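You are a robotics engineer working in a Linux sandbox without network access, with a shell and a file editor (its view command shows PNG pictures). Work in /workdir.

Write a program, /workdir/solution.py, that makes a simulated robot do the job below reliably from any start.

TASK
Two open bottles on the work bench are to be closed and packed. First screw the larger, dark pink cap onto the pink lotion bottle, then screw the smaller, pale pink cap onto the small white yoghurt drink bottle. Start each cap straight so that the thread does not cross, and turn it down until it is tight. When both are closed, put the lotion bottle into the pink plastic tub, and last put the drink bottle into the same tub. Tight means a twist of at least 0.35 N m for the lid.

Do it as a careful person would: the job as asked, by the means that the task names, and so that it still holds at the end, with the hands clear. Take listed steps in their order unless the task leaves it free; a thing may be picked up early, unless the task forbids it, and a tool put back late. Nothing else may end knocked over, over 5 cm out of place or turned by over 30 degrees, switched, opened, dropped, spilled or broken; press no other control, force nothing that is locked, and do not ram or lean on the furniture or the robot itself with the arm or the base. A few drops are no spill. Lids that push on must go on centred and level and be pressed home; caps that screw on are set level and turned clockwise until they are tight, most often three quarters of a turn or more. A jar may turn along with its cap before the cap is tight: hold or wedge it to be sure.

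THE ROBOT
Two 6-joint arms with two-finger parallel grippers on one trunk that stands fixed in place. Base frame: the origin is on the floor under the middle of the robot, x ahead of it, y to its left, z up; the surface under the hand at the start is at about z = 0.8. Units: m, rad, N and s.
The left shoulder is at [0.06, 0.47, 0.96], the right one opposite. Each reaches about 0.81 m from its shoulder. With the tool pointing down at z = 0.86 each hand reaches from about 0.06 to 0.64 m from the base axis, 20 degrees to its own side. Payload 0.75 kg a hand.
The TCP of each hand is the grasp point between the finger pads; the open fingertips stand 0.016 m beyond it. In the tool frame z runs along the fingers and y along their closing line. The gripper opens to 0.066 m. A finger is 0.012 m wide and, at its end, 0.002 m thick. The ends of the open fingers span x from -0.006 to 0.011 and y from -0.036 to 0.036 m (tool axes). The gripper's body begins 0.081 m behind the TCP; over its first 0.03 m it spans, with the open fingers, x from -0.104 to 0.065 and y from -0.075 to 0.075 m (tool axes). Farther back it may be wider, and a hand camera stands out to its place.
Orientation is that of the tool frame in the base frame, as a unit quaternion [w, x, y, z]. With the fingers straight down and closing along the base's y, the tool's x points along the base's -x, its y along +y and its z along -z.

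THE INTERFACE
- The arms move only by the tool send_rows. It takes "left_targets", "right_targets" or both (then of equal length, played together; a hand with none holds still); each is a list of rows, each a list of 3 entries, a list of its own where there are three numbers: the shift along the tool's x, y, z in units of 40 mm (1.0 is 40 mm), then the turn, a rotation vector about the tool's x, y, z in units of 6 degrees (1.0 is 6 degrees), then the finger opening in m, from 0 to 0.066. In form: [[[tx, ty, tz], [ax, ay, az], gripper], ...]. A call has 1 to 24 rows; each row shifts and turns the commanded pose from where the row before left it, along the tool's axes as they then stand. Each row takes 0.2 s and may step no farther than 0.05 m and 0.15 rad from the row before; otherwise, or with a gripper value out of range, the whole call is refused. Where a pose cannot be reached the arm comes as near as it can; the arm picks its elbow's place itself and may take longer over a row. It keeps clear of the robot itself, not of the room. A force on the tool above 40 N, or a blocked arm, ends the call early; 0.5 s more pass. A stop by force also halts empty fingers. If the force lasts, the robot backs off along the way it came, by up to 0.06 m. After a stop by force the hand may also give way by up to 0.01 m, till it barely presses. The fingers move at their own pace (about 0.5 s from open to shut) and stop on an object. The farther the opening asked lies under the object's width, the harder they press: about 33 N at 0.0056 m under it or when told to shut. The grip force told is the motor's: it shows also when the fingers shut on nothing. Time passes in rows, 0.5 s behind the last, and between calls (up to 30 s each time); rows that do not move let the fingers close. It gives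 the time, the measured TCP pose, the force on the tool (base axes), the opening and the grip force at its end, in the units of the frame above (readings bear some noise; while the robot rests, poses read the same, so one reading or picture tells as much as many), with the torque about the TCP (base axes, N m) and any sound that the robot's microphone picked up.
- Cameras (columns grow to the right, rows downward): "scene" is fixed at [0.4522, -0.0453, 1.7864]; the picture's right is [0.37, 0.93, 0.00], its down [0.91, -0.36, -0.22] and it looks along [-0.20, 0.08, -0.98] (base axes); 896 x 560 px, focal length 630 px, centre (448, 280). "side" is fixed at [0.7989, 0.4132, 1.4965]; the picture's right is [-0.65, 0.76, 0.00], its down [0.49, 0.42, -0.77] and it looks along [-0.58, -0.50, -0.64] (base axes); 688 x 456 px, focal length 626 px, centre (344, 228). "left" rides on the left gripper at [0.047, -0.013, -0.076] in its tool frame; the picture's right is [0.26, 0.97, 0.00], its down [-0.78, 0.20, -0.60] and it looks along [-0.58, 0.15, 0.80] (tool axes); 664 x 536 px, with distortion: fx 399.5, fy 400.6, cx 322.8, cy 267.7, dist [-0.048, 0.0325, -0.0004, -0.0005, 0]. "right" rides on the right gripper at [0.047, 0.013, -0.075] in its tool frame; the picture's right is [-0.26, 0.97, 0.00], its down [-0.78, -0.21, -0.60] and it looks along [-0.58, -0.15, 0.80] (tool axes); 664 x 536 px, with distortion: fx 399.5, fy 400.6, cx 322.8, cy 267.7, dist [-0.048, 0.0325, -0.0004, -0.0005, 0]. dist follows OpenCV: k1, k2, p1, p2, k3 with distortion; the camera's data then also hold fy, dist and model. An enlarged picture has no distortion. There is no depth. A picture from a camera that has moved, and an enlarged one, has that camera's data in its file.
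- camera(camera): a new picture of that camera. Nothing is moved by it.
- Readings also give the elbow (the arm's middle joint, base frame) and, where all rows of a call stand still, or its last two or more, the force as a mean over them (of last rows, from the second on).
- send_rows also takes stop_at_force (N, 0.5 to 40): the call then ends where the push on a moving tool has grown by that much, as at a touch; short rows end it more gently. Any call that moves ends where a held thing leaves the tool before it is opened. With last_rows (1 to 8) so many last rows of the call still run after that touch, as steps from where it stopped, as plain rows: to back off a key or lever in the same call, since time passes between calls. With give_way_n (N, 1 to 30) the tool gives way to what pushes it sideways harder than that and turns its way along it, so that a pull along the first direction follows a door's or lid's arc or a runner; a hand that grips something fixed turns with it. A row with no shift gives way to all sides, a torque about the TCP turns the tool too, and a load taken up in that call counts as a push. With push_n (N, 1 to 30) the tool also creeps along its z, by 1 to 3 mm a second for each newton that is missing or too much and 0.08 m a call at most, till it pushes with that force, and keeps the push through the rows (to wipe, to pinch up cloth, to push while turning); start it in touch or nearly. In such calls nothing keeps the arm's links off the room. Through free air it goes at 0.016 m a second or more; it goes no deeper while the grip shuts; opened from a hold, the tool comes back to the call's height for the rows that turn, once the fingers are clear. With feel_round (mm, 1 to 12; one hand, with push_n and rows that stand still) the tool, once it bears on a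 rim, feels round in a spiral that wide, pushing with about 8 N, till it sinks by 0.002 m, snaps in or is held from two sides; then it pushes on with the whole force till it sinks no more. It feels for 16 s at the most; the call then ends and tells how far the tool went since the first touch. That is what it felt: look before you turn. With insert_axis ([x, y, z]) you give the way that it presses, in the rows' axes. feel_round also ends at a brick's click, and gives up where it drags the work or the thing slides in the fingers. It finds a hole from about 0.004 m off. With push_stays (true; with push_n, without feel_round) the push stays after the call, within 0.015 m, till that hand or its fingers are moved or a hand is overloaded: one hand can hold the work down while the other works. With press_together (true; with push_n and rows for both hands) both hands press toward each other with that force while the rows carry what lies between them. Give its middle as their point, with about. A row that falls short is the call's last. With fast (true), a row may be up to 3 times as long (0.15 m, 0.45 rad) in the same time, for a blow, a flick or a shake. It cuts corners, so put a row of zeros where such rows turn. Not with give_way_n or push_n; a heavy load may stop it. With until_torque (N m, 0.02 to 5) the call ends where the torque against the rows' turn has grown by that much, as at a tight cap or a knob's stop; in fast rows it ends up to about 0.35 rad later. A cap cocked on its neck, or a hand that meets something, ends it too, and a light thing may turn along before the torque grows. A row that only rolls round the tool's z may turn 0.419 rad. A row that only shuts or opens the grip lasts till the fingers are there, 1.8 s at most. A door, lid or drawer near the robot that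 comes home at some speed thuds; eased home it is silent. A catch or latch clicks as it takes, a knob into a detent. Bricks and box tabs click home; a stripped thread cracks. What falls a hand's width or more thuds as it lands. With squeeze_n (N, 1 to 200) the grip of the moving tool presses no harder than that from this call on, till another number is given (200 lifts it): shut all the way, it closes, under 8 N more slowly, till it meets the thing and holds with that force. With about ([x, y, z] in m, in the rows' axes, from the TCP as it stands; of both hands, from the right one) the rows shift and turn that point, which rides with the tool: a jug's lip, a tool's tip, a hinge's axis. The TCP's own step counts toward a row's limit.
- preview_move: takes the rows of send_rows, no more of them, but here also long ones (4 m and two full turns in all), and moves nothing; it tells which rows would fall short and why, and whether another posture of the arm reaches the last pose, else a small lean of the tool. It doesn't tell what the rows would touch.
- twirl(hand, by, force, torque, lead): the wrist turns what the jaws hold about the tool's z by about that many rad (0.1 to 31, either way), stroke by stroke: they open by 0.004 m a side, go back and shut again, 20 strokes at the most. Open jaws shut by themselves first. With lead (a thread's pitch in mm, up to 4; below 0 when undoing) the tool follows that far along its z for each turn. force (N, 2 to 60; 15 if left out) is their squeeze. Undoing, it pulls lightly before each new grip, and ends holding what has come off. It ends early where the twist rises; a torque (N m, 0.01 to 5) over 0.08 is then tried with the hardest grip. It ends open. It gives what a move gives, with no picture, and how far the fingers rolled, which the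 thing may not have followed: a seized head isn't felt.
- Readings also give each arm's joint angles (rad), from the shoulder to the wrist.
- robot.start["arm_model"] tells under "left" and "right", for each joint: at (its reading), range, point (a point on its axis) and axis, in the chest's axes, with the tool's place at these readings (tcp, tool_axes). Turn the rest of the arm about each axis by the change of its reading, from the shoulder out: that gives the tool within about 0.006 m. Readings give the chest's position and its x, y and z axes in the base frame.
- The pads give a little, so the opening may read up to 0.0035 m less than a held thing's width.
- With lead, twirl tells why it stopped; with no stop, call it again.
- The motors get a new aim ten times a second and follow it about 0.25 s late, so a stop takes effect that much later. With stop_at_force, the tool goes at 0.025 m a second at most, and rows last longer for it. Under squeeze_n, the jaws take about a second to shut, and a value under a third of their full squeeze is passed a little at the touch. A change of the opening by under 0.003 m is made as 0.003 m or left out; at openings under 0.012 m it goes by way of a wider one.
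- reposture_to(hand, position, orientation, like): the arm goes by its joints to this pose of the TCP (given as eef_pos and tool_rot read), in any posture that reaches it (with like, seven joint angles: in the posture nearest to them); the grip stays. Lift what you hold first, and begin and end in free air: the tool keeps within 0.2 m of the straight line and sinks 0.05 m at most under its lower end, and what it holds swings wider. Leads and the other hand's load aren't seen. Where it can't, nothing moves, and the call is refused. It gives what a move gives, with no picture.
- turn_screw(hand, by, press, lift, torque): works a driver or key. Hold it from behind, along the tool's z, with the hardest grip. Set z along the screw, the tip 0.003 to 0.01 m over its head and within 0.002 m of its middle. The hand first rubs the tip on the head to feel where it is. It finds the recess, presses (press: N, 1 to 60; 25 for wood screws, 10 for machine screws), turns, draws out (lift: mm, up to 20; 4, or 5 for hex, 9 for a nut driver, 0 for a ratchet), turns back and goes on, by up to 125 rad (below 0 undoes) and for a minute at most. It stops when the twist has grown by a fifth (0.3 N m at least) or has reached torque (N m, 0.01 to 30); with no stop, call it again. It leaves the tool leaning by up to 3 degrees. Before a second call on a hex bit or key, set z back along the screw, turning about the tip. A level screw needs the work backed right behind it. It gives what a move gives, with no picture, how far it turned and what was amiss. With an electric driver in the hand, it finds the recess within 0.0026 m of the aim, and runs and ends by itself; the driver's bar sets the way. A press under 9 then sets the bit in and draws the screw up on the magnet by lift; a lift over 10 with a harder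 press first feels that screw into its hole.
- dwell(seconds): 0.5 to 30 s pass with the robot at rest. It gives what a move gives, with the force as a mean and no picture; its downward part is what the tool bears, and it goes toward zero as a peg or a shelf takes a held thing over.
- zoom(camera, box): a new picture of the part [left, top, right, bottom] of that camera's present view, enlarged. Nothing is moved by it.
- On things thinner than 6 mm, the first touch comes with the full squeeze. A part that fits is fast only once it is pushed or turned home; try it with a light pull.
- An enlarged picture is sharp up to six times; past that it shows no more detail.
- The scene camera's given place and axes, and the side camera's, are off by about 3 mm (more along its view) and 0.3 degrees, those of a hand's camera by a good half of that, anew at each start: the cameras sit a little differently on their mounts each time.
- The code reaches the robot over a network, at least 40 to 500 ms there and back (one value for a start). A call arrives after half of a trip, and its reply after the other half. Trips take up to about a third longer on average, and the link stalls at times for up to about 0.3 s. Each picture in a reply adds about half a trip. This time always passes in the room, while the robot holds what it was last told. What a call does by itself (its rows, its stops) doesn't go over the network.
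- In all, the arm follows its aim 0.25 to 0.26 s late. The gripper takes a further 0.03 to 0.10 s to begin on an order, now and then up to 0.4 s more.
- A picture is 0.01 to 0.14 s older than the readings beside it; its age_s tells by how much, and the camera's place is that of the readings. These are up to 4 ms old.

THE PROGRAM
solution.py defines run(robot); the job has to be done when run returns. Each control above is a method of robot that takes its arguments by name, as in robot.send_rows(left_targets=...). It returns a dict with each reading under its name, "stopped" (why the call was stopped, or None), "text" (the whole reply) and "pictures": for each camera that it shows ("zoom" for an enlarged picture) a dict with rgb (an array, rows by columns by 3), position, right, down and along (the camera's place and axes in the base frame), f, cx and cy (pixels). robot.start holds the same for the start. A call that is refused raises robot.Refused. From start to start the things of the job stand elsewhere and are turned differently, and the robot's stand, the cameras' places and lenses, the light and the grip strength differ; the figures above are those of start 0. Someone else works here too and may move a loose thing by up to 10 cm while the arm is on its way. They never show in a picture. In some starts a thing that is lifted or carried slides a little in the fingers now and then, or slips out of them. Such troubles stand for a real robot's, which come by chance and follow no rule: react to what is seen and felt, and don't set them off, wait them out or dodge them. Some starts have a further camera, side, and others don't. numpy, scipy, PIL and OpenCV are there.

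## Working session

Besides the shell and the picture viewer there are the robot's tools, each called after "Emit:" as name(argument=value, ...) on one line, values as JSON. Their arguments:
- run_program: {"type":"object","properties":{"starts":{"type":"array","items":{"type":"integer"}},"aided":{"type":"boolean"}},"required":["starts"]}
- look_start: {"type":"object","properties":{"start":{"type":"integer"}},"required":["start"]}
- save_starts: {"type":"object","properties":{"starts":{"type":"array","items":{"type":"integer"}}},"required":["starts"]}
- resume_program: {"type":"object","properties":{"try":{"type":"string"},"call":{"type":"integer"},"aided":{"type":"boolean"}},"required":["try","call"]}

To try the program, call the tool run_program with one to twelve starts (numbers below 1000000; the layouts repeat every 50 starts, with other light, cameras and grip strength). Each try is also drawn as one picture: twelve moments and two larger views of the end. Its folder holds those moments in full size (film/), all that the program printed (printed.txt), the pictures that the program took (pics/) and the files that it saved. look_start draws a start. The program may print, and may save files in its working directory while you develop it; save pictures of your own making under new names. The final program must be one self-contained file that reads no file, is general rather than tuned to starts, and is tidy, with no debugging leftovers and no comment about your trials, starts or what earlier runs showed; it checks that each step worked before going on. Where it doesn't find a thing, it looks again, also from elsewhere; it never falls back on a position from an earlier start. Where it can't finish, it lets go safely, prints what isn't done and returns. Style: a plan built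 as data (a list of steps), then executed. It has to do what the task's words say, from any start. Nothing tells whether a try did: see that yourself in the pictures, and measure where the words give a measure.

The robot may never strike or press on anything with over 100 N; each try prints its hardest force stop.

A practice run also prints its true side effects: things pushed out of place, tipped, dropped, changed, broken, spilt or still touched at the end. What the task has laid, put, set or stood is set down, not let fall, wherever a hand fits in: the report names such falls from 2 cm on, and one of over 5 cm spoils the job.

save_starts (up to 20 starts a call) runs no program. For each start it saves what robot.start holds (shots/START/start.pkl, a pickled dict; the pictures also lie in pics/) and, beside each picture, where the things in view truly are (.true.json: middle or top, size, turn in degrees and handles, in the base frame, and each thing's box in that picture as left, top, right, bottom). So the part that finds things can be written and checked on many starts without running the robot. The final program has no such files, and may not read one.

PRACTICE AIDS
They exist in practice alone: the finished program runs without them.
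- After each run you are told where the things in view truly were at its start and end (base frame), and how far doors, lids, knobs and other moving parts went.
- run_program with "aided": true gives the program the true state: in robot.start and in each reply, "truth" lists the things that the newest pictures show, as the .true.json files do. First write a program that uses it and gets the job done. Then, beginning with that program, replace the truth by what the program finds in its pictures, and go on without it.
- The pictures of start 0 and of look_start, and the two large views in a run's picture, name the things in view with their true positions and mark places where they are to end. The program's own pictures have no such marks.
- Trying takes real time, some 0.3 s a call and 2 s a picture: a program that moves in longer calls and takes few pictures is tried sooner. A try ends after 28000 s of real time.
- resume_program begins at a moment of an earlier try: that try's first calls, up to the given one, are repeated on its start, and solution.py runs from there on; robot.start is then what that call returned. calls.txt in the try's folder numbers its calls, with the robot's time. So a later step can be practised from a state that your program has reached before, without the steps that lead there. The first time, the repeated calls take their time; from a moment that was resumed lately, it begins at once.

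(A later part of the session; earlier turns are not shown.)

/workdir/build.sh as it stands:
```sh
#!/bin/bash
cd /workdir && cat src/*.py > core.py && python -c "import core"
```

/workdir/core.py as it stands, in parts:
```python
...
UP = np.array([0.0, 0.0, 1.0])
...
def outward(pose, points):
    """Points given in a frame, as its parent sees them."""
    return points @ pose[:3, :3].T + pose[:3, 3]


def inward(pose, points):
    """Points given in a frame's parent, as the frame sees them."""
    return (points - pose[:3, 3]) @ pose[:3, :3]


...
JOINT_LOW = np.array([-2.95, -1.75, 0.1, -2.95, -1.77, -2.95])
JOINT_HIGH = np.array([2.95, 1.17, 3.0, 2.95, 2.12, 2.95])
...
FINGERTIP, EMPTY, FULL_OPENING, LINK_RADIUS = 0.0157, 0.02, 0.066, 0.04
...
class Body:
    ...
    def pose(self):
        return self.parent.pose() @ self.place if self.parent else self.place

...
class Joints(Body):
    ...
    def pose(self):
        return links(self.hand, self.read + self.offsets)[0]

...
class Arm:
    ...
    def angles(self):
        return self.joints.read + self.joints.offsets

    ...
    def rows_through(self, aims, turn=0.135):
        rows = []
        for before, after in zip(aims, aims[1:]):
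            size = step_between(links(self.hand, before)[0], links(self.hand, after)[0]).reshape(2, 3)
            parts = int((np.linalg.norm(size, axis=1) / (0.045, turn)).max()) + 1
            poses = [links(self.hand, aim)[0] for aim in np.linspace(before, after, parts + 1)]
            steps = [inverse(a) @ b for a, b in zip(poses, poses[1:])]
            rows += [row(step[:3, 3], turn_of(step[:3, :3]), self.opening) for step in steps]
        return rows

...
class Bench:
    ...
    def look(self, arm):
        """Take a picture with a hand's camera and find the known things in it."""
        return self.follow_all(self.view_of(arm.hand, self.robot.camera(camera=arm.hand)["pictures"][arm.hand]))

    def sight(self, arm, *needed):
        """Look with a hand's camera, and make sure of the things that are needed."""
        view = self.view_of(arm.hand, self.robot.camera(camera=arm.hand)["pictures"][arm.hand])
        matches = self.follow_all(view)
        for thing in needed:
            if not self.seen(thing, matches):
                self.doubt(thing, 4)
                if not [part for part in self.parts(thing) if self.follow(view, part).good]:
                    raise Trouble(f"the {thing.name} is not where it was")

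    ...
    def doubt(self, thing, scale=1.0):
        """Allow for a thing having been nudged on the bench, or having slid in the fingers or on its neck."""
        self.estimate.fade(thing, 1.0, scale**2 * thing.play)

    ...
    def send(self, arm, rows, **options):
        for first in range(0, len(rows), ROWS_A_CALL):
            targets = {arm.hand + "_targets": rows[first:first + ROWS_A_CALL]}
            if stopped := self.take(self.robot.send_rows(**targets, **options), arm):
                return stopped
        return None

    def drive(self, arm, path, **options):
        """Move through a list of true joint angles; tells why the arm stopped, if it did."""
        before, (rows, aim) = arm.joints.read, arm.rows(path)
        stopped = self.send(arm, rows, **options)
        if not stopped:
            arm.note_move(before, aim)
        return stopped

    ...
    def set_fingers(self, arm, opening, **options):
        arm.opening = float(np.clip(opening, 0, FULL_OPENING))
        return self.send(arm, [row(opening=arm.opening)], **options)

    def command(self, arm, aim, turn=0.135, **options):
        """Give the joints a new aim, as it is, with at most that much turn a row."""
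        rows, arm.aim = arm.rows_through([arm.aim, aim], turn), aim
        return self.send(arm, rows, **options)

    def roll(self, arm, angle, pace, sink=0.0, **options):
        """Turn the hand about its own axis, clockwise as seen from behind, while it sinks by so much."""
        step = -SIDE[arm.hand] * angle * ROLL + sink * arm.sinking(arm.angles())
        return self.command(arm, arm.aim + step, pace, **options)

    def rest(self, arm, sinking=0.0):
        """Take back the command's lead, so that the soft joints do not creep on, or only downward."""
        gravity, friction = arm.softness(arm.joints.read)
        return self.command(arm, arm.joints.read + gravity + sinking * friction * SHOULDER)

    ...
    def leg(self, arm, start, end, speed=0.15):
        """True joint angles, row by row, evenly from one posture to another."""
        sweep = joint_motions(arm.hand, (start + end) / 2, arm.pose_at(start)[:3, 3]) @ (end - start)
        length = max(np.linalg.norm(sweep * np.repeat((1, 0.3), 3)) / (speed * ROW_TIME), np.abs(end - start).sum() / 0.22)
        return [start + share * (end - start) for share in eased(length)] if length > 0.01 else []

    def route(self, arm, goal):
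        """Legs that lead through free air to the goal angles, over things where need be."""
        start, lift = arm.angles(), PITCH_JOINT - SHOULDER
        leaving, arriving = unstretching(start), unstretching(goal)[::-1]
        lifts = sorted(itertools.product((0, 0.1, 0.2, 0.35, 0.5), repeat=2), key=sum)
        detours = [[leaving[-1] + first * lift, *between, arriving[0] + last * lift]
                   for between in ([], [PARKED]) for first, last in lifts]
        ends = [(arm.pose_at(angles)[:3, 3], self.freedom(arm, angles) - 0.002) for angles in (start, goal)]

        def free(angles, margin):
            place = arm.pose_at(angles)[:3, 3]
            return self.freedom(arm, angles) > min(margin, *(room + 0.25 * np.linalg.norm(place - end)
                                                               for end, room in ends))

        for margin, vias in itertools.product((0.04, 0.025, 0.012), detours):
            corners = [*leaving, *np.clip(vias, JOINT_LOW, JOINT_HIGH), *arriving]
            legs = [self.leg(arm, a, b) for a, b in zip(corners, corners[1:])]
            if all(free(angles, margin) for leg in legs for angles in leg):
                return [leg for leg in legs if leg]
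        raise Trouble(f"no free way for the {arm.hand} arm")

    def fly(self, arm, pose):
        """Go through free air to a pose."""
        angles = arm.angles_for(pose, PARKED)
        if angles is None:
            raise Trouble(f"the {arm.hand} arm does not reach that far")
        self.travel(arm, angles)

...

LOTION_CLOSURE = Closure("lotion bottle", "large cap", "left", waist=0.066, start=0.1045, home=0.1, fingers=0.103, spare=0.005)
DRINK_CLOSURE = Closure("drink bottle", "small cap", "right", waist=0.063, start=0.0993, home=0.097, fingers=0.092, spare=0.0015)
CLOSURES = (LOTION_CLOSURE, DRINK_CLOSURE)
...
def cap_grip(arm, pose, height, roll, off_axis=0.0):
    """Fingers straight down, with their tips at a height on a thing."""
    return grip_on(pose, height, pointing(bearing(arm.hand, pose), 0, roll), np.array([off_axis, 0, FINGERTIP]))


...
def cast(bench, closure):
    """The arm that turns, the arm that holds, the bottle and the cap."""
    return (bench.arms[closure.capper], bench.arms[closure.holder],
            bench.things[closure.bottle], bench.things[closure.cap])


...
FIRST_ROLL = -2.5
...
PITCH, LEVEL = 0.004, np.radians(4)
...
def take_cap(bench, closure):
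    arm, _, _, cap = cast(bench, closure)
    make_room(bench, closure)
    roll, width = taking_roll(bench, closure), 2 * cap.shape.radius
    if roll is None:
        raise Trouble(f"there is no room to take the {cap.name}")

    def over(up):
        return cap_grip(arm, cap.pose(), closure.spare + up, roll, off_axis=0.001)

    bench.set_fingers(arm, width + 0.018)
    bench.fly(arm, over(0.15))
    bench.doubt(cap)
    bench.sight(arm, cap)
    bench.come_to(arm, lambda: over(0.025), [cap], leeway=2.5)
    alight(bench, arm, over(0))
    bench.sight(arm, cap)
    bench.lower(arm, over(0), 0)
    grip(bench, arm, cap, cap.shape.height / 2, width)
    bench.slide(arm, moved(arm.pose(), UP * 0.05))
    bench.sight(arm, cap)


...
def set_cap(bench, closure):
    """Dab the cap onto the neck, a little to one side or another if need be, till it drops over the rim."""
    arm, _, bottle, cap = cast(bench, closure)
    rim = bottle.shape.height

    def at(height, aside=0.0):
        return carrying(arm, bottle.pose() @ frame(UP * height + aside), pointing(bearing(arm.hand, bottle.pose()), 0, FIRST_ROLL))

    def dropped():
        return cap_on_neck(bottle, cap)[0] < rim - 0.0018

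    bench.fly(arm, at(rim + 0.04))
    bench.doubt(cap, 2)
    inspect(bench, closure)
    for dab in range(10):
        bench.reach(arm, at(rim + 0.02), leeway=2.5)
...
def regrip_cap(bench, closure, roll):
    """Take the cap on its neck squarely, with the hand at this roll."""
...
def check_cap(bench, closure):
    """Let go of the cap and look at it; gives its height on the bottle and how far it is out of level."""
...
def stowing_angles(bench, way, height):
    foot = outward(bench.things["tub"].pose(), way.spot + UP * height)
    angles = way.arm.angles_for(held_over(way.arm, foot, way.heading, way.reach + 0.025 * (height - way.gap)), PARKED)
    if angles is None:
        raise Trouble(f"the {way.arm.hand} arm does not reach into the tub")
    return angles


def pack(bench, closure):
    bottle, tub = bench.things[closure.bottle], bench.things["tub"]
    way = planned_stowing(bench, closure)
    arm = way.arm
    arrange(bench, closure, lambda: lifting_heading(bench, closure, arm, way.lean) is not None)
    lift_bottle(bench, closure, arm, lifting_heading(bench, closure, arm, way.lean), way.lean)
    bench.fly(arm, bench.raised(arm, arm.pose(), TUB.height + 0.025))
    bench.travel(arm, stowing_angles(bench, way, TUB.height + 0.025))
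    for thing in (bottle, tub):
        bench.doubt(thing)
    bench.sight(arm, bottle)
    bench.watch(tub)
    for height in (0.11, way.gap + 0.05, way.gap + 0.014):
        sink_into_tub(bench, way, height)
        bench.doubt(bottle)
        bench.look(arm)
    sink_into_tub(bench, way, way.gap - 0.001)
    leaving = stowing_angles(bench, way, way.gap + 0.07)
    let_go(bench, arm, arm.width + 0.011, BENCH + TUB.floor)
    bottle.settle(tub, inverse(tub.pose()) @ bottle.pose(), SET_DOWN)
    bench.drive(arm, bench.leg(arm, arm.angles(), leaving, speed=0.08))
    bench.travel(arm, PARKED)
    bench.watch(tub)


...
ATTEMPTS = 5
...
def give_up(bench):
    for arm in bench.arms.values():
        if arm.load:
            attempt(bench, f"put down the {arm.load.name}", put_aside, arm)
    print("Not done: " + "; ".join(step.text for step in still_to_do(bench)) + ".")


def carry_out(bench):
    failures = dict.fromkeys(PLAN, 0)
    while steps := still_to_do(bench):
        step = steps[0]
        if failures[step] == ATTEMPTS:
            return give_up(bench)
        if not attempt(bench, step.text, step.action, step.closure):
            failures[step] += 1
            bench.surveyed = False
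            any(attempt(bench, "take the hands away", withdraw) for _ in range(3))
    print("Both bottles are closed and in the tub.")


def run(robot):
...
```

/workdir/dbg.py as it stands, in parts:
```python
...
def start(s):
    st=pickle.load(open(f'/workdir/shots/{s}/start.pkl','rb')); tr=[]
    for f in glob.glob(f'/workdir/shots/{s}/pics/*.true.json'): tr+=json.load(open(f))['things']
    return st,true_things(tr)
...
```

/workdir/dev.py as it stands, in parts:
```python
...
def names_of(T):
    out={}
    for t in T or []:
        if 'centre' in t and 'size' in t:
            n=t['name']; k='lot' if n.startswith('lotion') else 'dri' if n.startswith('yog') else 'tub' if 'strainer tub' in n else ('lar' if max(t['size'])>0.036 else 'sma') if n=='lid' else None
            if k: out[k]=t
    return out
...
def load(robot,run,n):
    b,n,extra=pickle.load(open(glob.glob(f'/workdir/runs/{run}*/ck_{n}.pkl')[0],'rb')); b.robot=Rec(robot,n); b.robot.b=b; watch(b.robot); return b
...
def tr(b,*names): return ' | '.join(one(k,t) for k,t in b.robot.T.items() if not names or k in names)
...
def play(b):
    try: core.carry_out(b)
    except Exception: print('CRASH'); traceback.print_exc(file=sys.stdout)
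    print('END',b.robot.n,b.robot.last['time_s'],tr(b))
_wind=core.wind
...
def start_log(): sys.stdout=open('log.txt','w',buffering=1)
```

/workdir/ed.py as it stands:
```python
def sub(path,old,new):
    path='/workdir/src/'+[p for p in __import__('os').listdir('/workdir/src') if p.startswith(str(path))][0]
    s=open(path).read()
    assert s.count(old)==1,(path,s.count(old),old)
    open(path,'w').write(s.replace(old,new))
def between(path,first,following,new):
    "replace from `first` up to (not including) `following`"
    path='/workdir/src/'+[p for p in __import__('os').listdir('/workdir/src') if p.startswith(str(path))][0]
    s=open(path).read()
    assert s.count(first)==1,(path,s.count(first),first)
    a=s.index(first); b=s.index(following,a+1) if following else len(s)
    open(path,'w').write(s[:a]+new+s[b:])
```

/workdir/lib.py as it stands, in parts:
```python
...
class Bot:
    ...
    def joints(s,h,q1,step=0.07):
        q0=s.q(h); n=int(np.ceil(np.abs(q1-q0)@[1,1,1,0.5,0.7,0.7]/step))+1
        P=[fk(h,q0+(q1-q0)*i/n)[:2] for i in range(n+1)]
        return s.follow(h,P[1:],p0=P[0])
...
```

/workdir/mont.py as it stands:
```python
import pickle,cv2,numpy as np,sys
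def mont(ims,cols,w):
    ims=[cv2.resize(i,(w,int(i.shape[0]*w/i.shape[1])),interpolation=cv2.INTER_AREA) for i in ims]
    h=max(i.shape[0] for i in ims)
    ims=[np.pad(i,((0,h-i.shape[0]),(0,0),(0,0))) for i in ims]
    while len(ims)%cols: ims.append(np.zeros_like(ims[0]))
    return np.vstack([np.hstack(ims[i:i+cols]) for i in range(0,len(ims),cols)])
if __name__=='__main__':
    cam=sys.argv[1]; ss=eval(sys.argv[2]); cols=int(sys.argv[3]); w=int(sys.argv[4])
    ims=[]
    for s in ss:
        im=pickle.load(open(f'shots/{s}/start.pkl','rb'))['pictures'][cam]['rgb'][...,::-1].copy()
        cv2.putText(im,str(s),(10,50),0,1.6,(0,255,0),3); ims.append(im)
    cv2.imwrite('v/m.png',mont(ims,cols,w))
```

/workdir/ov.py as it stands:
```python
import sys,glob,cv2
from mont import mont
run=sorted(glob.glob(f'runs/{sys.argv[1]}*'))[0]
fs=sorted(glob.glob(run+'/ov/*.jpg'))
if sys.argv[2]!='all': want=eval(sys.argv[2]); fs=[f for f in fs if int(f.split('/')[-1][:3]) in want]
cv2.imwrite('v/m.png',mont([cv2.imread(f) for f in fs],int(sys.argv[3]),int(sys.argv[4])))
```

```bash
cd /workdir; for d in runs/038_*; do echo $d $(ls $d/pics | wc -l) pics $(stat -c %y $d/ck_0.pkl | cut -c12-19) $(stat -c %y $d/log.txt | cut -c12-19); done; du -sh runs; df -h /workdir | tail -1; grep -A14 -m1 "CRASH" runs/038_start1/log.txt | cut -c1-150; python3 - <<'E'
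import pickle,numpy as np
for s in range(50):
    st=pickle.load(open(f'shots/{s}/start.pkl','rb'))
    l,r=st['left_joint angles'],st['right_joint angles']
    if s<12 or max(abs(np.array(l)-[1.04,.21,0,1.02,0,1.91,1.04]).max(),abs(np.array(r)-[1.04,.21,0,1.02,0,1.91,1.04]).max())>0.5: print(s,l,st['left_eef_pos'],r)
E
```

```text
runs/038_start1 10 pics 03:12:48 03:14:24
runs/038_start2 208 pics 03:12:49 03:47:46
runs/038_start3 170 pics 03:12:49 03:38:36
runs/038_start4 148 pics 03:12:47 03:41:57
1.3G	runs
/dev/vda        252G  3.3G   78G   5% /
CRASH
Traceback (most recent call last):
  File "/workdir/dev.py", line 69, in play
    try: core.carry_out(b)
         ~~~~~~~~~~~~~~^^^
  File "/workdir/core.py", line 2028, in carry_out
    if not attempt(bench, step.text, step.action, step.closure):
           ~~~~~~~^^^^^^^^^^^^^^^^^^^^^^^^^^^^^^^^^^^^^^^^^^^^^
  File "/workdir/dev.py", line 66, in attempt
    print(f'=== {text} call {b.robot.n} t {b.robot.last["time_s"]}'); save(b,text); return _attempt(b,text,action,*a)
                                                                                           ~~~~~~~~^^^^^^^^^^^^^^^^^^
  File "/workdir/core.py", line 2008, in attempt
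    action(bench, *arguments)
    ~~~~~~^^^^^^^^^^^^^^^^^^^
  File "/workdir/core.py", line 1992, in <lambda>
0 [1.042, 0.216, 0.0, 1.023, 0.0, 1.916, 1.04] [0.2639, 0.1214, 1.138] [1.042, 0.213, 0.0, 1.026, 0.0, 1.913, 1.04]
1 [1.068, 0.565, 0.0, 0.461, 0.002, 2.129, 1.066] [0.2833, 0.0626, 1.1376] [0.853, -0.066, 0.0, 1.381, 0.0, 1.836, 0.852]
2 [0.871, 0.138, 0.0, 1.131, 0.0, 1.885, 0.869] [0.3078, 0.1764, 1.1385] [1.045, 0.258, 0.0, 0.963, 0.0, 1.934, 1.042]
3 [1.047, 0.265, 0.0, 0.953, -0.002, 1.936, 1.047] [0.2682, 0.1105, 1.1383] [1.054, 0.368, 0.0, 0.794, 0.003, 1.991, 1.052]
4 [1.038, 0.159, 0.0, 1.103, 0.002, 1.892, 1.037] [0.2577, 0.1338, 1.1381] [1.042, 0.195, 0.0, 1.052, 0.0, 1.904, 1.04]
5 [1.052, 0.374, 0.0, 0.785, 0.002, 1.997, 1.052] [0.2764, 0.09, 1.1378] [1.042, 0.187, 0.0, 1.063, 0.0, 1.901, 1.042]
6 [0.864, 0.094, 0.0, 1.185, 0.002, 1.869, 0.862] [0.3022, 0.1856, 1.1393] [0.0, -0.337, 0.0, 1.583, -0.002, 1.901, 0.003]
7 [1.049, 0.318, 0.0, 0.874, 0.0, 1.965, 1.047] [0.2728, 0.1009, 1.1379] [0.874, 0.164, 0.0, 1.094, 0.0, 1.894, 0.873]
8 [1.04, 0.154, 0.0, 1.11, -0.002, 1.888, 1.038] [0.2572, 0.1348, 1.1382] [1.056, 0.394, 0.0, 0.752, 0.0, 2.007, 1.054]
9 [1.07, 0.599, 0.0, 0.394, 0.0, 2.161, 1.068] [0.2843, 0.0598, 1.138] [0.866, 0.077, 0.0, 1.208, -0.002, 1.866, 0.862]
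10 [1.045, 0.264, 0.0, 0.951, -0.002, 1.936, 1.045] [0.2685, 0.1108, 1.1384] [1.047, 0.288, 0.0, 0.916, 0.0, 1.948, 1.045]
11 [1.042, 0.211, 0.0, 1.03, 0.0, 1.913, 1.04] [0.2633, 0.1223, 1.1378] [1.042, 0.23, 0.0, 1.002, 0.002, 1.92, 1.042]
19 [-0.002, -0.038, 0.0, 1.365, 0.0, 1.826, -0.003] [0.3971, 0.4706, 1.1347] [0.859, 0.04, 0.0, 1.257, 0.0, 1.855, 0.857]
24 [0.002, -0.038, 0.0, 1.365, -0.002, 1.824, 0.002] [0.3973, 0.4696, 1.1349] [0.862, 0.066, 0.0, 1.22, 0.005, 1.862, 0.86]
32 [-0.002, -0.037, 0.0, 1.358, 0.0, 1.833, -0.003] [0.3971, 0.4705, 1.1365] [0.866, 0.087, 0.0, 1.196, -0.002, 1.868, 0.866]
45 [0.862, 0.059, 0.0, 1.234, 0.0, 1.862, 0.86] [0.2965, 0.1942, 1.1385] [1.068, 0.536, 0.0, 0.51, 0.002, 2.107, 1.066]
```

```bash
cd /workdir && grep -n -B14 -A32 "row 1 steps farther" runs/038_start2/log.txt | cut -c1-210
```

```text
66-=== set the small cap level on the drink bottle call 187 t 234.9
67-  191_right sma:0.83/0.97/0.75 dri:0.81/1.00/0.52  est [ 2.  -1.3 38.9] t1.7 bt0.9 true [ 1. -1. 38.] ct1 bt0 bz800
68-  192_left sma:0.81/1.00/0.69 dri:0.79/1.00/0.52 tub:0.75/1.00/0.14  est [ 1.5 -1.5 39.4] t0.3 bt0.3 true [ 1. -1. 38.] ct1 bt0 bz800
69-  194_right sma:0.82/0.97/0.75 dri:0.86/0.98/0.50  est [ 0.1 -1.  18. ] t0.2 bt0.1 true [ 0. -1. 18.] ct1 bt0 bz800
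70-  195_left sma:0.81/1.00/0.55 dri:0.84/1.00/0.51  est [ 0.2 -0.9 18.4] t0.6 bt0.2 true [ 0. -1. 18.] ct1 bt0 bz800
71-  202_right sma:0.85/0.97/0.77 dri:0.84/0.99/0.38  est [ 0.3 -0.  -4. ] t1.8 bt0.8 true [ 0. -1. -4.] ct0 bt0 bz800
72-  203_left sma:0.72/1.00/0.47 dri:0.89/1.00/0.38 tub:0.70/1.00/0.14  est [ 0.3 -0.1 -3.4] t1.0 bt0.6 true [ 0. -1. -4.] ct0 bt0 bz800
73-=== screw the small cap tight call 203 t 252.7
74-  207_right sma:0.91/0.96/1.00 dri:0.89/1.00/0.41  est [ 0.1 -0.1 -3.7] t0.7 bt0.6 true [ 0. -1. -4.] ct0 bt0 bz800
75-  208_left sma:0.70/1.00/0.73 dri:0.87/1.00/0.39 tub:0.76/1.00/0.15  est [ 0.2 -0.1 -3.4] t0.6 bt0.6 true [ 0. -1. -4.] ct0 bt0 bz800
76-  211_right sma:0.89/0.98/1.00 dri:0.84/1.00/0.40  est [ 0.2 -0.1 -3.4] t0.8 bt0.6 true [ 0. -1. -4.] ct0 bt0 bz800
77-  WIND 15/-3 54/-33 44/-27 43/-28 41/-21 31/-14 19/-14 67/-51
78-  231_right sma:0.81/1.00/1.00 dri:0.72/0.85/0.30 lot:0.69/1.00/0.16  est [ 0.1 -0.1 -2.9] t0.7 bt0.5 true [ 0. -1. -4.] ct0 bt0 bz800
79-  232_left sma:0.79/1.00/0.72 dri:0.89/1.00/0.40 tub:0.80/1.00/0.14  est [ 0.2 -0.1 -3.5] t0.6 bt0.4 true [ 0. -1. -4.] ct0 bt0 bz800
80:Could not screw the small cap tight: row 1 steps farther than a row can; nothing moved.
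81-=== take the hands away call 232 t 277.7
82-  [233] TEXT right hand out of reach, approached as far as the arm can: row 7 (row 7: joint 6 at its end (1 is at the shoulder); short by 0.002 m and 0.227 rad)
83-Could not take the hands away: the right arm does not reach that far.
84-=== take the hands away call 234 t 281.3
85-  LETGO est [372. -57. 800.] t0 true dri 371,-56,800 y-165 t0
86-=== find the things call 245 t 304.1
87-  248_scene tub:0.78/0.86/1.00 lar:0.64/1.00/1.00 sma:0.79/0.96/1.00 lot:0.75/1.00/0.70 dri:0.68/0.85/0.65 
88-=== hold the drink bottle call 250 t 308.3
89-  253_left sma:0.95/1.00/1.00 dri:0.90/1.00/0.73 tub:0.57/1.00/0.40 lot:0.88/1.00/0.37 lar:0.98/1.00/0.41 
90-  256_left sma:0.63/1.00/0.70 dri:0.88/1.00/0.36 tub:0.93/1.00/0.21 
91-  258_left sma:0.72/1.00/0.75 dri:0.93/1.00/0.50 tub:0.96/1.00/0.19 
92-  261_left sma:0.59/1.00/0.20 dri:0.28/0.86/0.47 tub:0.84/1.00/0.13 
93-  263_left sma:0.53/0.16/0.73 dri:0.35/0.71/0.49 tub:0.83/1.00/0.13 
94-Could not hold the drink bottle: the drink bottle is not where it was.
95-=== take the hands away call 263 t 324.7
96-=== find the things call 271 t 336.7
97-  274_scene tub:0.78/0.86/1.00 lar:0.67/1.00/1.00 sma:0.75/0.95/1.00 dri:0.67/0.84/0.68 lot:0.73/1.00/0.70 
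98-=== hold the drink bottle call 276 t 340.3
99-  279_left sma:0.90/1.00/1.00 dri:0.88/1.00/0.73 lar:0.99/1.00/0.45 tub:0.58/1.00/0.41 lot:0.89/1.00/0.38 
100-  282_left sma:0.60/1.00/0.69 dri:0.88/1.00/0.33 tub:0.93/1.00/0.20 
101-  284_left sma:0.71/1.00/0.73 dri:0.89/1.00/0.48 tub:0.93/1.00/0.19 
102-  290_left sma:0.77/1.00/0.73 dri:0.87/1.00/0.43 tub:0.72/1.00/0.13 
103-  292_left sma:0.76/1.00/0.73 dri:0.83/1.00/0.49 tub:0.80/1.00/0.14 
104-  296_left sma:0.74/1.00/0.73 dri:0.88/1.00/0.39 tub:0.85/1.00/0.14  est [ 0.2 -0.2 -3.6] t0.6 bt0.4 true [ 0.  0. -4.] ct0 bt0 bz800
105-=== screw the small cap tight call 296 t 362.2
106-  300_right tub:0.75/1.00/0.29  est [ 0.2 -0.2 -3.6] t0.6 bt0.5 true [ 0.  0. -4.] ct0 bt0 bz800
107-Could not screw the small cap tight: the small cap is not where it was.
108-=== take the hands away call 300 t 365.4
109-  LETGO est [372. -58. 800.] t0 true dri 371,-56,800 y-165 t0
110-=== find the things call 308 t 377.4
111-  311_scene tub:0.78/0.86/1.00 lar:0.69/1.00/1.00 sma:0.76/0.95/1.00 dri:0.71/0.82/0.67 lot:0.76/1.00/0.70 
112-=== hold the drink bottle call 313 t 381.0
```

```bash
cd /workdir && python3 ov.py 038_start2 "[208,211,231,232,261,263]" 3 520; grep WIND runs/038_*/log.txt | cut -c1-330
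```

```text
runs/038_start2/log.txt:  WIND 10/-15 7/-2 10/-13 10/-10 13/-6 6/-3 9/-8 8/-6 13/-12 10/-8 6/-7 10/-13 12/-7 8/-3 8/-2 3/-7 12/-6 17/-12 46/-32 56/-37
runs/038_start2/log.txt:  WIND 15/-3 54/-33 44/-27 43/-28 41/-21 31/-14 19/-14 67/-51
runs/038_start3/log.txt:  WIND 2/-3 9/0 12/-15 3/-10 11/-19 4/-18 5/-21 9/-12 4/-14 8/-10 1/-7 7/-2 13/9 2/12 1/6 -1/-2 4/0 17/-5 40/-25 55/-36 54/-31 65/-38
runs/038_start3/log.txt:  WIND 9/-6 2/-4 8/-5 1/-4 4/-10 3/-11 8/3 5/2 2/-2 5/3 13/-6 8/-2 10/-5 14/-6 6/4 7/2 8/4 16/5 20/-5 40/-29 40/-31 52/-38 52/-41 63/-47
runs/038_start4/log.txt:  WIND 4/-12 5/-10 7/-10 6/-9 5/-11 3/-12 7/-7 11/-2 3/-5 4/-2 0/2 8/1 7/-5 8/-10 10/-8 17/-6 15/-13 27/-15 33/-16 36/-22 45/-28 48/-29 58/-29
runs/038_start4/log.txt:  WIND 38/-35 23/-23 17/-17 42/-29 49/-33 45/-30 42/-26 35/-17 23/-15 9/-8 42/-21 35/-27 39/-27 33/-30 23/-26 23/-14 18/-8 48/-42 55/-56 48/-43 39/-39 43/-48 17/-26 41/-35 37/-27 36/-32 37/-35 45/-44 42/-41 52/-50 32/-34 34/-25 27/-13 17/-9 28/-11 36/-19 52/-34 56/-35
```

View /workdir/v/m.png

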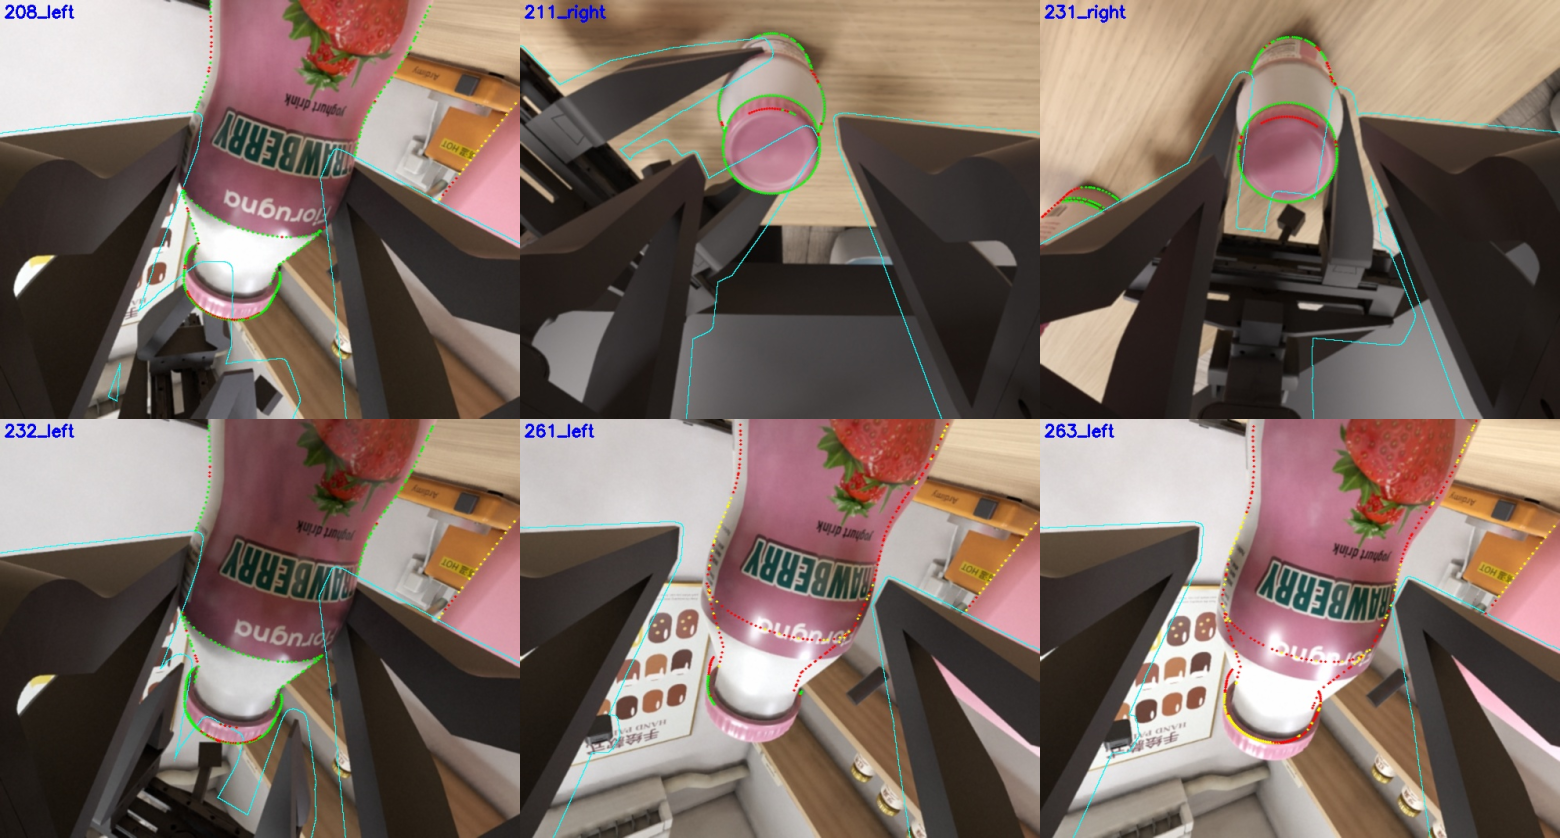

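```bash
cd /workdir && python3 - <<'E'
from ed import *
sub(50,'''            parts = int((np.linalg.norm(size, axis=1) / (0.045, turn)).max()) + 1
''','''            parts = int(max(*np.linalg.norm(size, axis=1) / (0.045, turn), abs(after[5] - before[5]) / 0.4)) + 1
''')
sub(70,'''        rows, arm.aim = arm.rows_through([arm.aim, aim], turn), aim
        return self.send(arm, rows, **options)
''','''        stopped = self.send(arm, arm.rows_through([arm.aim, aim], turn))
        if not stopped:
            arm.aim = aim
        return stopped
''')
sub(70,'def command(self, arm, aim, turn=0.135, **options):','def command(self, arm, aim, turn=0.135):')
sub(70,'def roll(self, arm, angle, pace, sink=0.0, **options):','def roll(self, arm, angle, pace, sink=0.0):')
sub(70,'return self.command(arm, arm.aim + step, pace, **options)','return self.command(arm, arm.aim + step, pace)')
sub(70,'''        for margin, vias in itertools.product((0.04, 0.025, 0.012), detours):
            corners = [*leaving, *np.clip(vias, JOINT_LOW, JOINT_HIGH), *arriving]
''','''        limits = JOINT_LOW + arm.joints.offsets + 0.08, JOINT_HIGH + arm.joints.offsets - 0.08
        for margin, vias in itertools.product((0.04, 0.025, 0.012, 0.003), detours):
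            corners = [start, *np.clip([*leaving[1:], *vias, *arriving[:-1]], *limits), goal]
''')
sub(70,'''                self.doubt(thing, 4)
''','''                self.doubt(thing, 4)
                self.doubt(arm.tool, 4)
''')
sub(90,'leaving = stowing_angles(bench, way, way.gap + 0.07)','leaving = [stowing_angles(bench, way, way.gap + up) for up in (0.05, 0.11)]')
sub(90,'''    bench.drive(arm, bench.leg(arm, arm.angles(), leaving, speed=0.08))
''','''    for angles in leaving:
        bench.drive(arm, bench.leg(arm, arm.angles(), angles, speed=0.08))
''')
sub(90,'''    arm, _, _, cap = cast(bench, closure)
    twist = 0.0
''','''    arm, _, bottle, cap = cast(bench, closure)
    if arm.load is None:
        bench.set_fingers(arm, 2 * cap.shape.radius + 0.014)
        bench.fly(arm, cap_grip(arm, bottle.pose(), bottle.shape.height + 0.025, FIRST_ROLL))
    twist = 0.0
''')
sub(90,'''        if failures[step] == ATTEMPTS:
            return give_up(bench)
''','')
sub(90,'''for _ in range(3))
    print(''','''for _ in range(3))
            if failures[step] == ATTEMPTS:
                return give_up(bench)
    print(''')
E
sed -i "s/print('END',b.robot.n,b.robot.last\['time_s'\],tr(b))/print('END',b.robot.n,b.robot.last['time_s'],f'cpu {time.process_time():.0f}',tr(b))/; s/if k: out\[k\]=t/if k and t['centre'][2]<1.38 and t['centre'][0]<0.8: out[k]=t/" dev.py
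./build.sh; grep -A12 "=== screw the small" runs/038_start4/log.txt | cut -c1-200
cat > solution.py <<'E'
import sys; sys.path.insert(0,'/workdir')
from dev import *
from core import *
def run(robot):
    start_log(); b=load(robot,'038_start4',NN); c=DRINK_CLOSURE
    arm,hold,bot,cap=cast(b,c)
    def rep(t):
        tip=inward(bot.pose(),outward(arm.pose(),UP*FINGERTIP))*1e3
        print(t,b.robot.n,'tip',tip.round(1),'w',arm.width,'F',arm.force,'M',arm.moment,'hM',hold.moment[2],'q6',round(arm.joints.read[5],3),'lead',((arm.aim-arm.joints.read)*1e3).round(),tr(b,'sma','dri'))
    check_cap(b,c); regrip_cap(b,c,FIRST_ROLL); rep('shut'); b.look(hold); b.rest(arm,sinking=1.0); rep('rest')
    for i in range(14):
        b.roll(arm,0.24,0.125,sink=PITCH*0.24/6.28); rep('roll')
        if i%4==0: b.look(hold)
        if abs(arm.moment[2])>0.7: break
E
sed -i "s/NN/$(grep '=== screw the small' runs/038_start4/log.txt | head -1 | sed 's/.*call \([0-9]*\).*/\1/')/" solution.py; grep load solution.py
```

```text
=== screw the small cap tight call 183 t 263.8
  187_right sma:0.88/0.99/1.00 dri:0.76/0.99/0.36 lot:0.85/1.00/0.13  est [-0.   0.1 -3.8] t0.4 bt0.2 true [ 0.  0. -4.] ct0 bt0 bz800
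  188_left sma:0.71/0.96/0.74 dri:0.84/1.00/0.39 tub:0.77/1.00/0.29  est [ 0.1 -0.  -3.5] t0.5 bt0.4 true [ 0.  0. -4.] ct0 bt0 bz800
  191_right sma:0.90/0.98/1.00 dri:0.73/0.99/0.38 lot:0.92/1.00/0.12  est [ 0.   0.  -3.6] t0.5 bt0.4 true [ 0.  0. -4.] ct0 bt0 bz800
  WIND 38/-35 23/-23 17/-17 42/-29 49/-33 45/-30 42/-26 35/-17 23/-15 9/-8 42/-21 35/-27 39/-27 33/-30 23/-26 23/-14 18/-8 48/-42 55/-56 48/-43 39/-39 43/-48 17/-26 41/-35 37/-27 36/-32 37/-35 45/-44 
  241_right sma:0.98/1.00/1.00 dri:0.52/1.00/0.27 tub:0.91/1.00/0.23  est [ 0.2 -0.1 -3.6] t1.2 bt2.1 true [ 0.  0. -5.] ct1 bt1 bz800
  242_left sma:0.57/0.75/0.48 dri:0.25/0.98/0.40 tub:0.77/1.00/0.30  est [ 0.7 -0.4 -5.3] t0.9 bt2.3 true [ 0.  0. -5.] ct1 bt1 bz800
=== let go of the drink bottle call 242 t 326.7
  LETGO est [384. -68. 797.] t2 true dri 380,-64,800 y-142 t0
=== put the lotion bottle into the tub call 250 t 345.7
  STOW right [21. -8.  4.] head 15 lean 35 gap 0 reach 0.597
  252_right lar:0.89/0.66/1.00 lot:0.79/0.99/0.73 sma:0.90/1.00/0.81 dri:0.81/0.98/0.24 tub:0.87/1.00/0.14 
  255_right lar:0.97/0.90/1.00 lot:0.97/1.00/0.11 
    start_log(); b=load(robot,'038_start4',183); c=DRINK_CLOSURE
```

Emit:
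resume_program(try="038_start4", call=183, aided=true)

```text
start 4: the program ran to its end; ended at 298 s after 31 calls; force stops 0; side effects: drink is still touched; drink/cap is still touched; picture: runs/039_start4/film.png
truly, at the start (base frame, m): lotion bottle middle [0.334, 0.104, 0.858], turned -180.0 degrees; yoghurt drink middle [0.378, -0.065, 0.851], turned -144.0 degrees; pink strainer tub top [0.598, -0.072, 0.804], turned 85.0 degrees; lid middle [0.35, 0.18, 0.81], turned -90.0 degrees; lid middle [0.35, -0.2, 0.805], turned -90.0 degrees; pink strainer tub middle [0.598, -0.072, 0.876], turned 85.0 degrees
truly, at the end (base frame, m): lotion bottle middle [0.335, 0.104, 0.858], turned -180.0 degrees; yoghurt drink middle [0.378, -0.066, 0.852], turned -143.0 degrees; pink strainer tub top [0.598, -0.072, 0.804], turned 85.0 degrees; lid middle [0.377, -0.065, 0.903], turned -81.0 degrees; lid middle [0.335, 0.104, 0.91], turned 7.0 degrees; pink strainer tub middle [0.598, -0.072, 0.876], turned 85.0 degrees; cup sealer power switch middle [0.676, -0.205, 0.817], turned to -10.0 degrees (shut -10.0, open 10.0); stiff noodle dough bar middle [0.55, 0.31, 0.821], turned -86.0 degrees; stiff noodle dough bar middle [0.605, 0.31, 0.821], turned -91.0 degrees; cake press lever middle [0.776, 0.12, 0.977], turned to -0.0 degrees (shut 0.0, open 44.0); pastry board middle [0.62, 0.305, 0.806], turned -90.0 degrees
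truly, parts that move: pastry tool drawer slides from 0 (shut) to 328 (open) mm: 0 at the start, 0 to 0 on the way, 0 at the end; cake press lever turns from 0 (shut) to 44 (open) degrees: -0 at the start, -0 to -0 on the way, -0 at the end; noodle press crank turns from 0 (shut) to 360 (open) degrees: 0 at the start, 0 to 0 on the way, 0 at the end; tea spoon drawer slides from 0 (shut) to 328 (open) mm: 0 at the start, 0 to 0 on the way, 0 at the end; cup sealer power switch turns from -10 (shut) to 10 (open) degrees: -10 at the start, -10 to -10 on the way, -10 at the end; clip drawer slides from 0 (shut) to 328 (open) mm: 0 at the start, 0 to 0 on the way, 0 at the end; cup sealer lever turns from 0 (shut) to 44 (open) degrees: -0 at the start, -0 to -0 on the way, -0 at the end
```

```bash
cd /workdir; cut -c1-250 runs/039*/log.txt; python3 ov.py 039 all 3 520
```

```text
  187_right sma:0.88/0.98/1.00 dri:0.87/0.97/0.38 lot:0.94/1.00/0.12  est [-0.3  0.2 -3.8] t0.4 bt0.3 true [ 0.  0. -4.] ct0 bt0 bz800
  188_left sma:0.71/0.93/0.74 dri:0.82/1.00/0.40 tub:0.79/1.00/0.29  est [-0.1  0.1 -3.6] t0.7 bt0.4 true [ 0.  0. -4.] ct0 bt0 bz800
  191_right sma:0.88/0.96/1.00 dri:0.75/0.97/0.38 lot:0.85/1.00/0.13  est [-0.2  0.1 -3.7] t0.6 bt0.4 true [ 0.  0. -4.] ct0 bt0 bz800
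shut 198 tip [ 0.2 -0.  90.1] w 0.0315 F [4.4 4.7 0.6] M [-0.24  0.05  0.07] hM 0.08 q6 -2.484 lead [  0. -26.  -9.   1.   1.   2.] dri 379,-66,800 y-142 t0 | sma 379,-66,899 y64 t0
  199_left sma:0.57/1.00/0.30 dri:0.80/1.00/0.36 tub:0.86/1.00/0.30  est [-0.1  0.1 -3.7] t0.7 bt0.3 true [ 1.  0. -4.] ct0 bt0 bz800
rest 200 tip [ 0.2  0.  90. ] w 0.0315 F [-2.1 -3.9  4.6] M [ 0.07 -0.01  0.02] hM 0.08 q6 -2.485 lead [-0. -9. -7.  1.  0.  1.] dri 378,-66,800 y-142 t0 | sma 379,-66,899 y65 t0
roll 201 tip [ 0.2  0.2 89.9] w 0.0315 F [3.  4.2 6.9] M [-0.29  0.09  0.08] hM 0.06 q6 -2.257 lead [-1. -9. -7.  1. -0. 12.] dri 378,-66,800 y-142 t0 | sma 378,-66,899 y51 t0
  202_left dri:0.84/0.99/0.34 sma:0.49/1.00/0.28 tub:0.81/1.00/0.29  est [-0.   0.1 -3.7] t0.7 bt0.3 true [ 0.  0. -4.] ct0 bt0 bz800
roll 203 tip [ 0.2  0.3 89.7] w 0.0315 F [-0.4 -1.6  5.1] M [-0.44  0.18  0.14] hM 0.01 q6 -2.018 lead [ -1. -10.  -7.   1.  -2.  14.] dri 378,-66,800 y-142 t0 | sma 378,-66,899 y38 t0
roll 204 tip [ 0.3  0.5 89.6] w 0.0315 F [-2.2 -3.2  4.4] M [-0.29  0.06  0.11] hM -0.08 q6 -1.784 lead [-1. -9. -7.  2. -2. 20.] dri 378,-66,800 y-142 t0 | sma 378,-66,899 y24 t0
roll 205 tip [ 0.4  0.6 89.4] w 0.0315 F [2.  2.1 7.7] M [-0.59  0.4   0.12] hM -0.02 q6 -1.537 lead [ -1. -10.  -6.   1.  -3.  13.] dri 378,-66,800 y-142 t0 | sma 378,-66,899 y10 t0
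roll 206 tip [ 0.8  0.8 89.1] w 0.0311 F [-0.4 -2.1  6.5] M [-0.42  0.26  0.25] hM -0.17 q6 -1.306 lead [ -1. -10.  -6.   2.  -2.  22.] dri 378,-66,800 y-142 t0 | sma 378,-66,899 y-3 t0
  207_left tub:0.84/1.00/0.29 dri:0.77/0.99/0.36 sma:0.50/0.89/0.28  est [ 0.   0.1 -3.8] t0.8 bt0.4 true [ 0.  0. -4.] ct0 bt0 bz800
roll 208 tip [ 1.1  0.8 88.9] w 0.0311 F [1.6 0.3 7. ] M [-0.44  0.32  0.07] hM -0.1 q6 -1.056 lead [ -1. -11.  -5.   1.  -2.  11.] dri 378,-66,800 y-142 t0 | sma 378,-66,899 y-17 t0
roll 209 tip [ 1.2  0.7 88.7] w 0.0311 F [-0.7 -1.2  6. ] M [-0.19  0.17  0.36] hM -0.18 q6 -0.838 lead [ -1. -11.  -6.   2.  -2.  34.] dri 378,-66,800 y-142 t0 | sma 378,-66,898 y-29 t0
roll 210 tip [ 1.2  0.7 88.6] w 0.0311 F [-1.1 -0.6  6. ] M [-0.27  0.21  0.11] hM -0.14 q6 -0.577 lead [ -1. -11.  -6.  -0.  -2.  13.] dri 378,-66,800 y-142 t0 | sma 378,-66,898 y-44 t0
roll 211 tip [ 1.1  0.6 88.5] w 0.0311 F [ 0.4 -1.5  5.7] M [-0.14  0.2   0.5 ] hM -0.31 q6 -0.366 lead [ -1. -10.  -6.   1.  -3.  42.] dri 378,-66,800 y-142 t1 | sma 378,-66,898 y-56 t1
  212_left dri:0.79/1.00/0.38 tub:0.86/1.00/0.30 sma:0.82/1.00/0.30  est [ 0.   0.1 -4. ] t0.9 bt0.5 true [ 0.  0. -5.] ct1 bt1 bz800
roll 213 tip [ 1.6  0.8 88.3] w 0.0311 F [2.3 3.1 7. ] M [-0.33  0.4   0.33] hM -0.27 q6 -0.111 lead [ -2. -10.  -6.   2.   0.  27.] dri 378,-66,800 y-142 t1 | sma 378,-65,898 y-69 t1
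roll 214 tip [ 1.2  1.  88.3] w 0.0308 F [-2.  -4.9  5.2] M [0.13 0.22 0.72] hM -0.52 q6 0.107 lead [ -4. -10.  -5.   4.  -2.  49.] dri 378,-66,800 y-143 t1 | sma 377,-65,898 y-81 t1
```

View /workdir/v/m.png

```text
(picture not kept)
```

```bash
cd /workdir && python3 - <<'E'
from ed import *
sub(80,'fingers=0.103,','fingers=0.107,')
sub(80,'fingers=0.092,','fingers=0.0975,')
E
./build.sh; cat > solution.py <<'E'
import sys; sys.path.insert(0,'/workdir')
from dev import *
from core import *
def run(robot):
    start_log(); b=load(robot,'038_start4',183); c=DRINK_CLOSURE
    arm,hold,bot,cap=cast(b,c)
    def rep(t):
        tip=inward(bot.pose(),outward(arm.pose(),UP*FINGERTIP))*1e3
        print(t,b.robot.n,'tip',tip.round(1),'w',arm.width,'M',arm.moment[2],'hM',hold.moment[2],'q6',round(arm.joints.read[5],3),tr(b,'sma','dri'))
    for stroke in range(2):
        check_cap(b,c); regrip_cap(b,c,FIRST_ROLL); b.rest(arm,sinking=1.0); rep('rest')
        n=0
        while n<12 and arm.joints.read[5]<2.7 and abs(arm.moment[2])<0.85:
            slow=arm.moment[2]>0.2 or n>0; n+=slow; a=0.05 if slow else 0.24
            b.roll(arm,a,0.125,sink=PITCH*a/6.28); rep('roll')
    check_cap(b,c)
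E
```

```text
(no output)
```

Emit:
resume_program(try="038_start4", call=183, aided=true)

```text
start 4: the program ran to its end; ended at 356 s after 80 calls; force stops 0; side effects: drink is still touched; picture: runs/040_start4/film.png
truly, at the start (base frame, m): lotion bottle middle [0.334, 0.104, 0.858], turned -180.0 degrees; yoghurt drink middle [0.378, -0.065, 0.851], turned -144.0 degrees; pink strainer tub top [0.598, -0.072, 0.804], turned 85.0 degrees; lid middle [0.35, 0.18, 0.81], turned -90.0 degrees; lid middle [0.35, -0.2, 0.805], turned -90.0 degrees; pink strainer tub middle [0.598, -0.072, 0.876], turned 85.0 degrees
truly, at the end (base frame, m): lotion bottle middle [0.335, 0.104, 0.858], turned -180.0 degrees; yoghurt drink middle [0.371, -0.061, 0.852], turned -170.0 degrees; pink strainer tub top [0.598, -0.072, 0.804], turned 85.0 degrees; lid middle [0.371, -0.061, 0.902], turned 126.0 degrees; lid middle [0.335, 0.104, 0.91], turned 7.0 degrees; pink strainer tub middle [0.598, -0.072, 0.876], turned 85.0 degrees; cup sealer power switch middle [0.676, -0.205, 0.817], turned to -10.0 degrees (shut -10.0, open 10.0); stiff noodle dough bar middle [0.55, 0.31, 0.821], turned -86.0 degrees; stiff noodle dough bar middle [0.605, 0.31, 0.821], turned -91.0 degrees; pastry board middle [0.62, 0.305, 0.806], turned -90.0 degrees; cake press lever middle [0.776, 0.12, 0.977], turned to -0.0 degrees (shut 0.0, open 44.0)
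truly, parts that move: cup sealer power switch turns from -10 (shut) to 10 (open) degrees: -10 at the start, -10 to -10 on the way, -10 at the end; cake press lever turns from 0 (shut) to 44 (open) degrees: -0 at the start, -0 to -0 on the way, -0 at the end; cup sealer lever turns from 0 (shut) to 44 (open) degrees: -0 at the start, -0 to -0 on the way, -0 at the end
```

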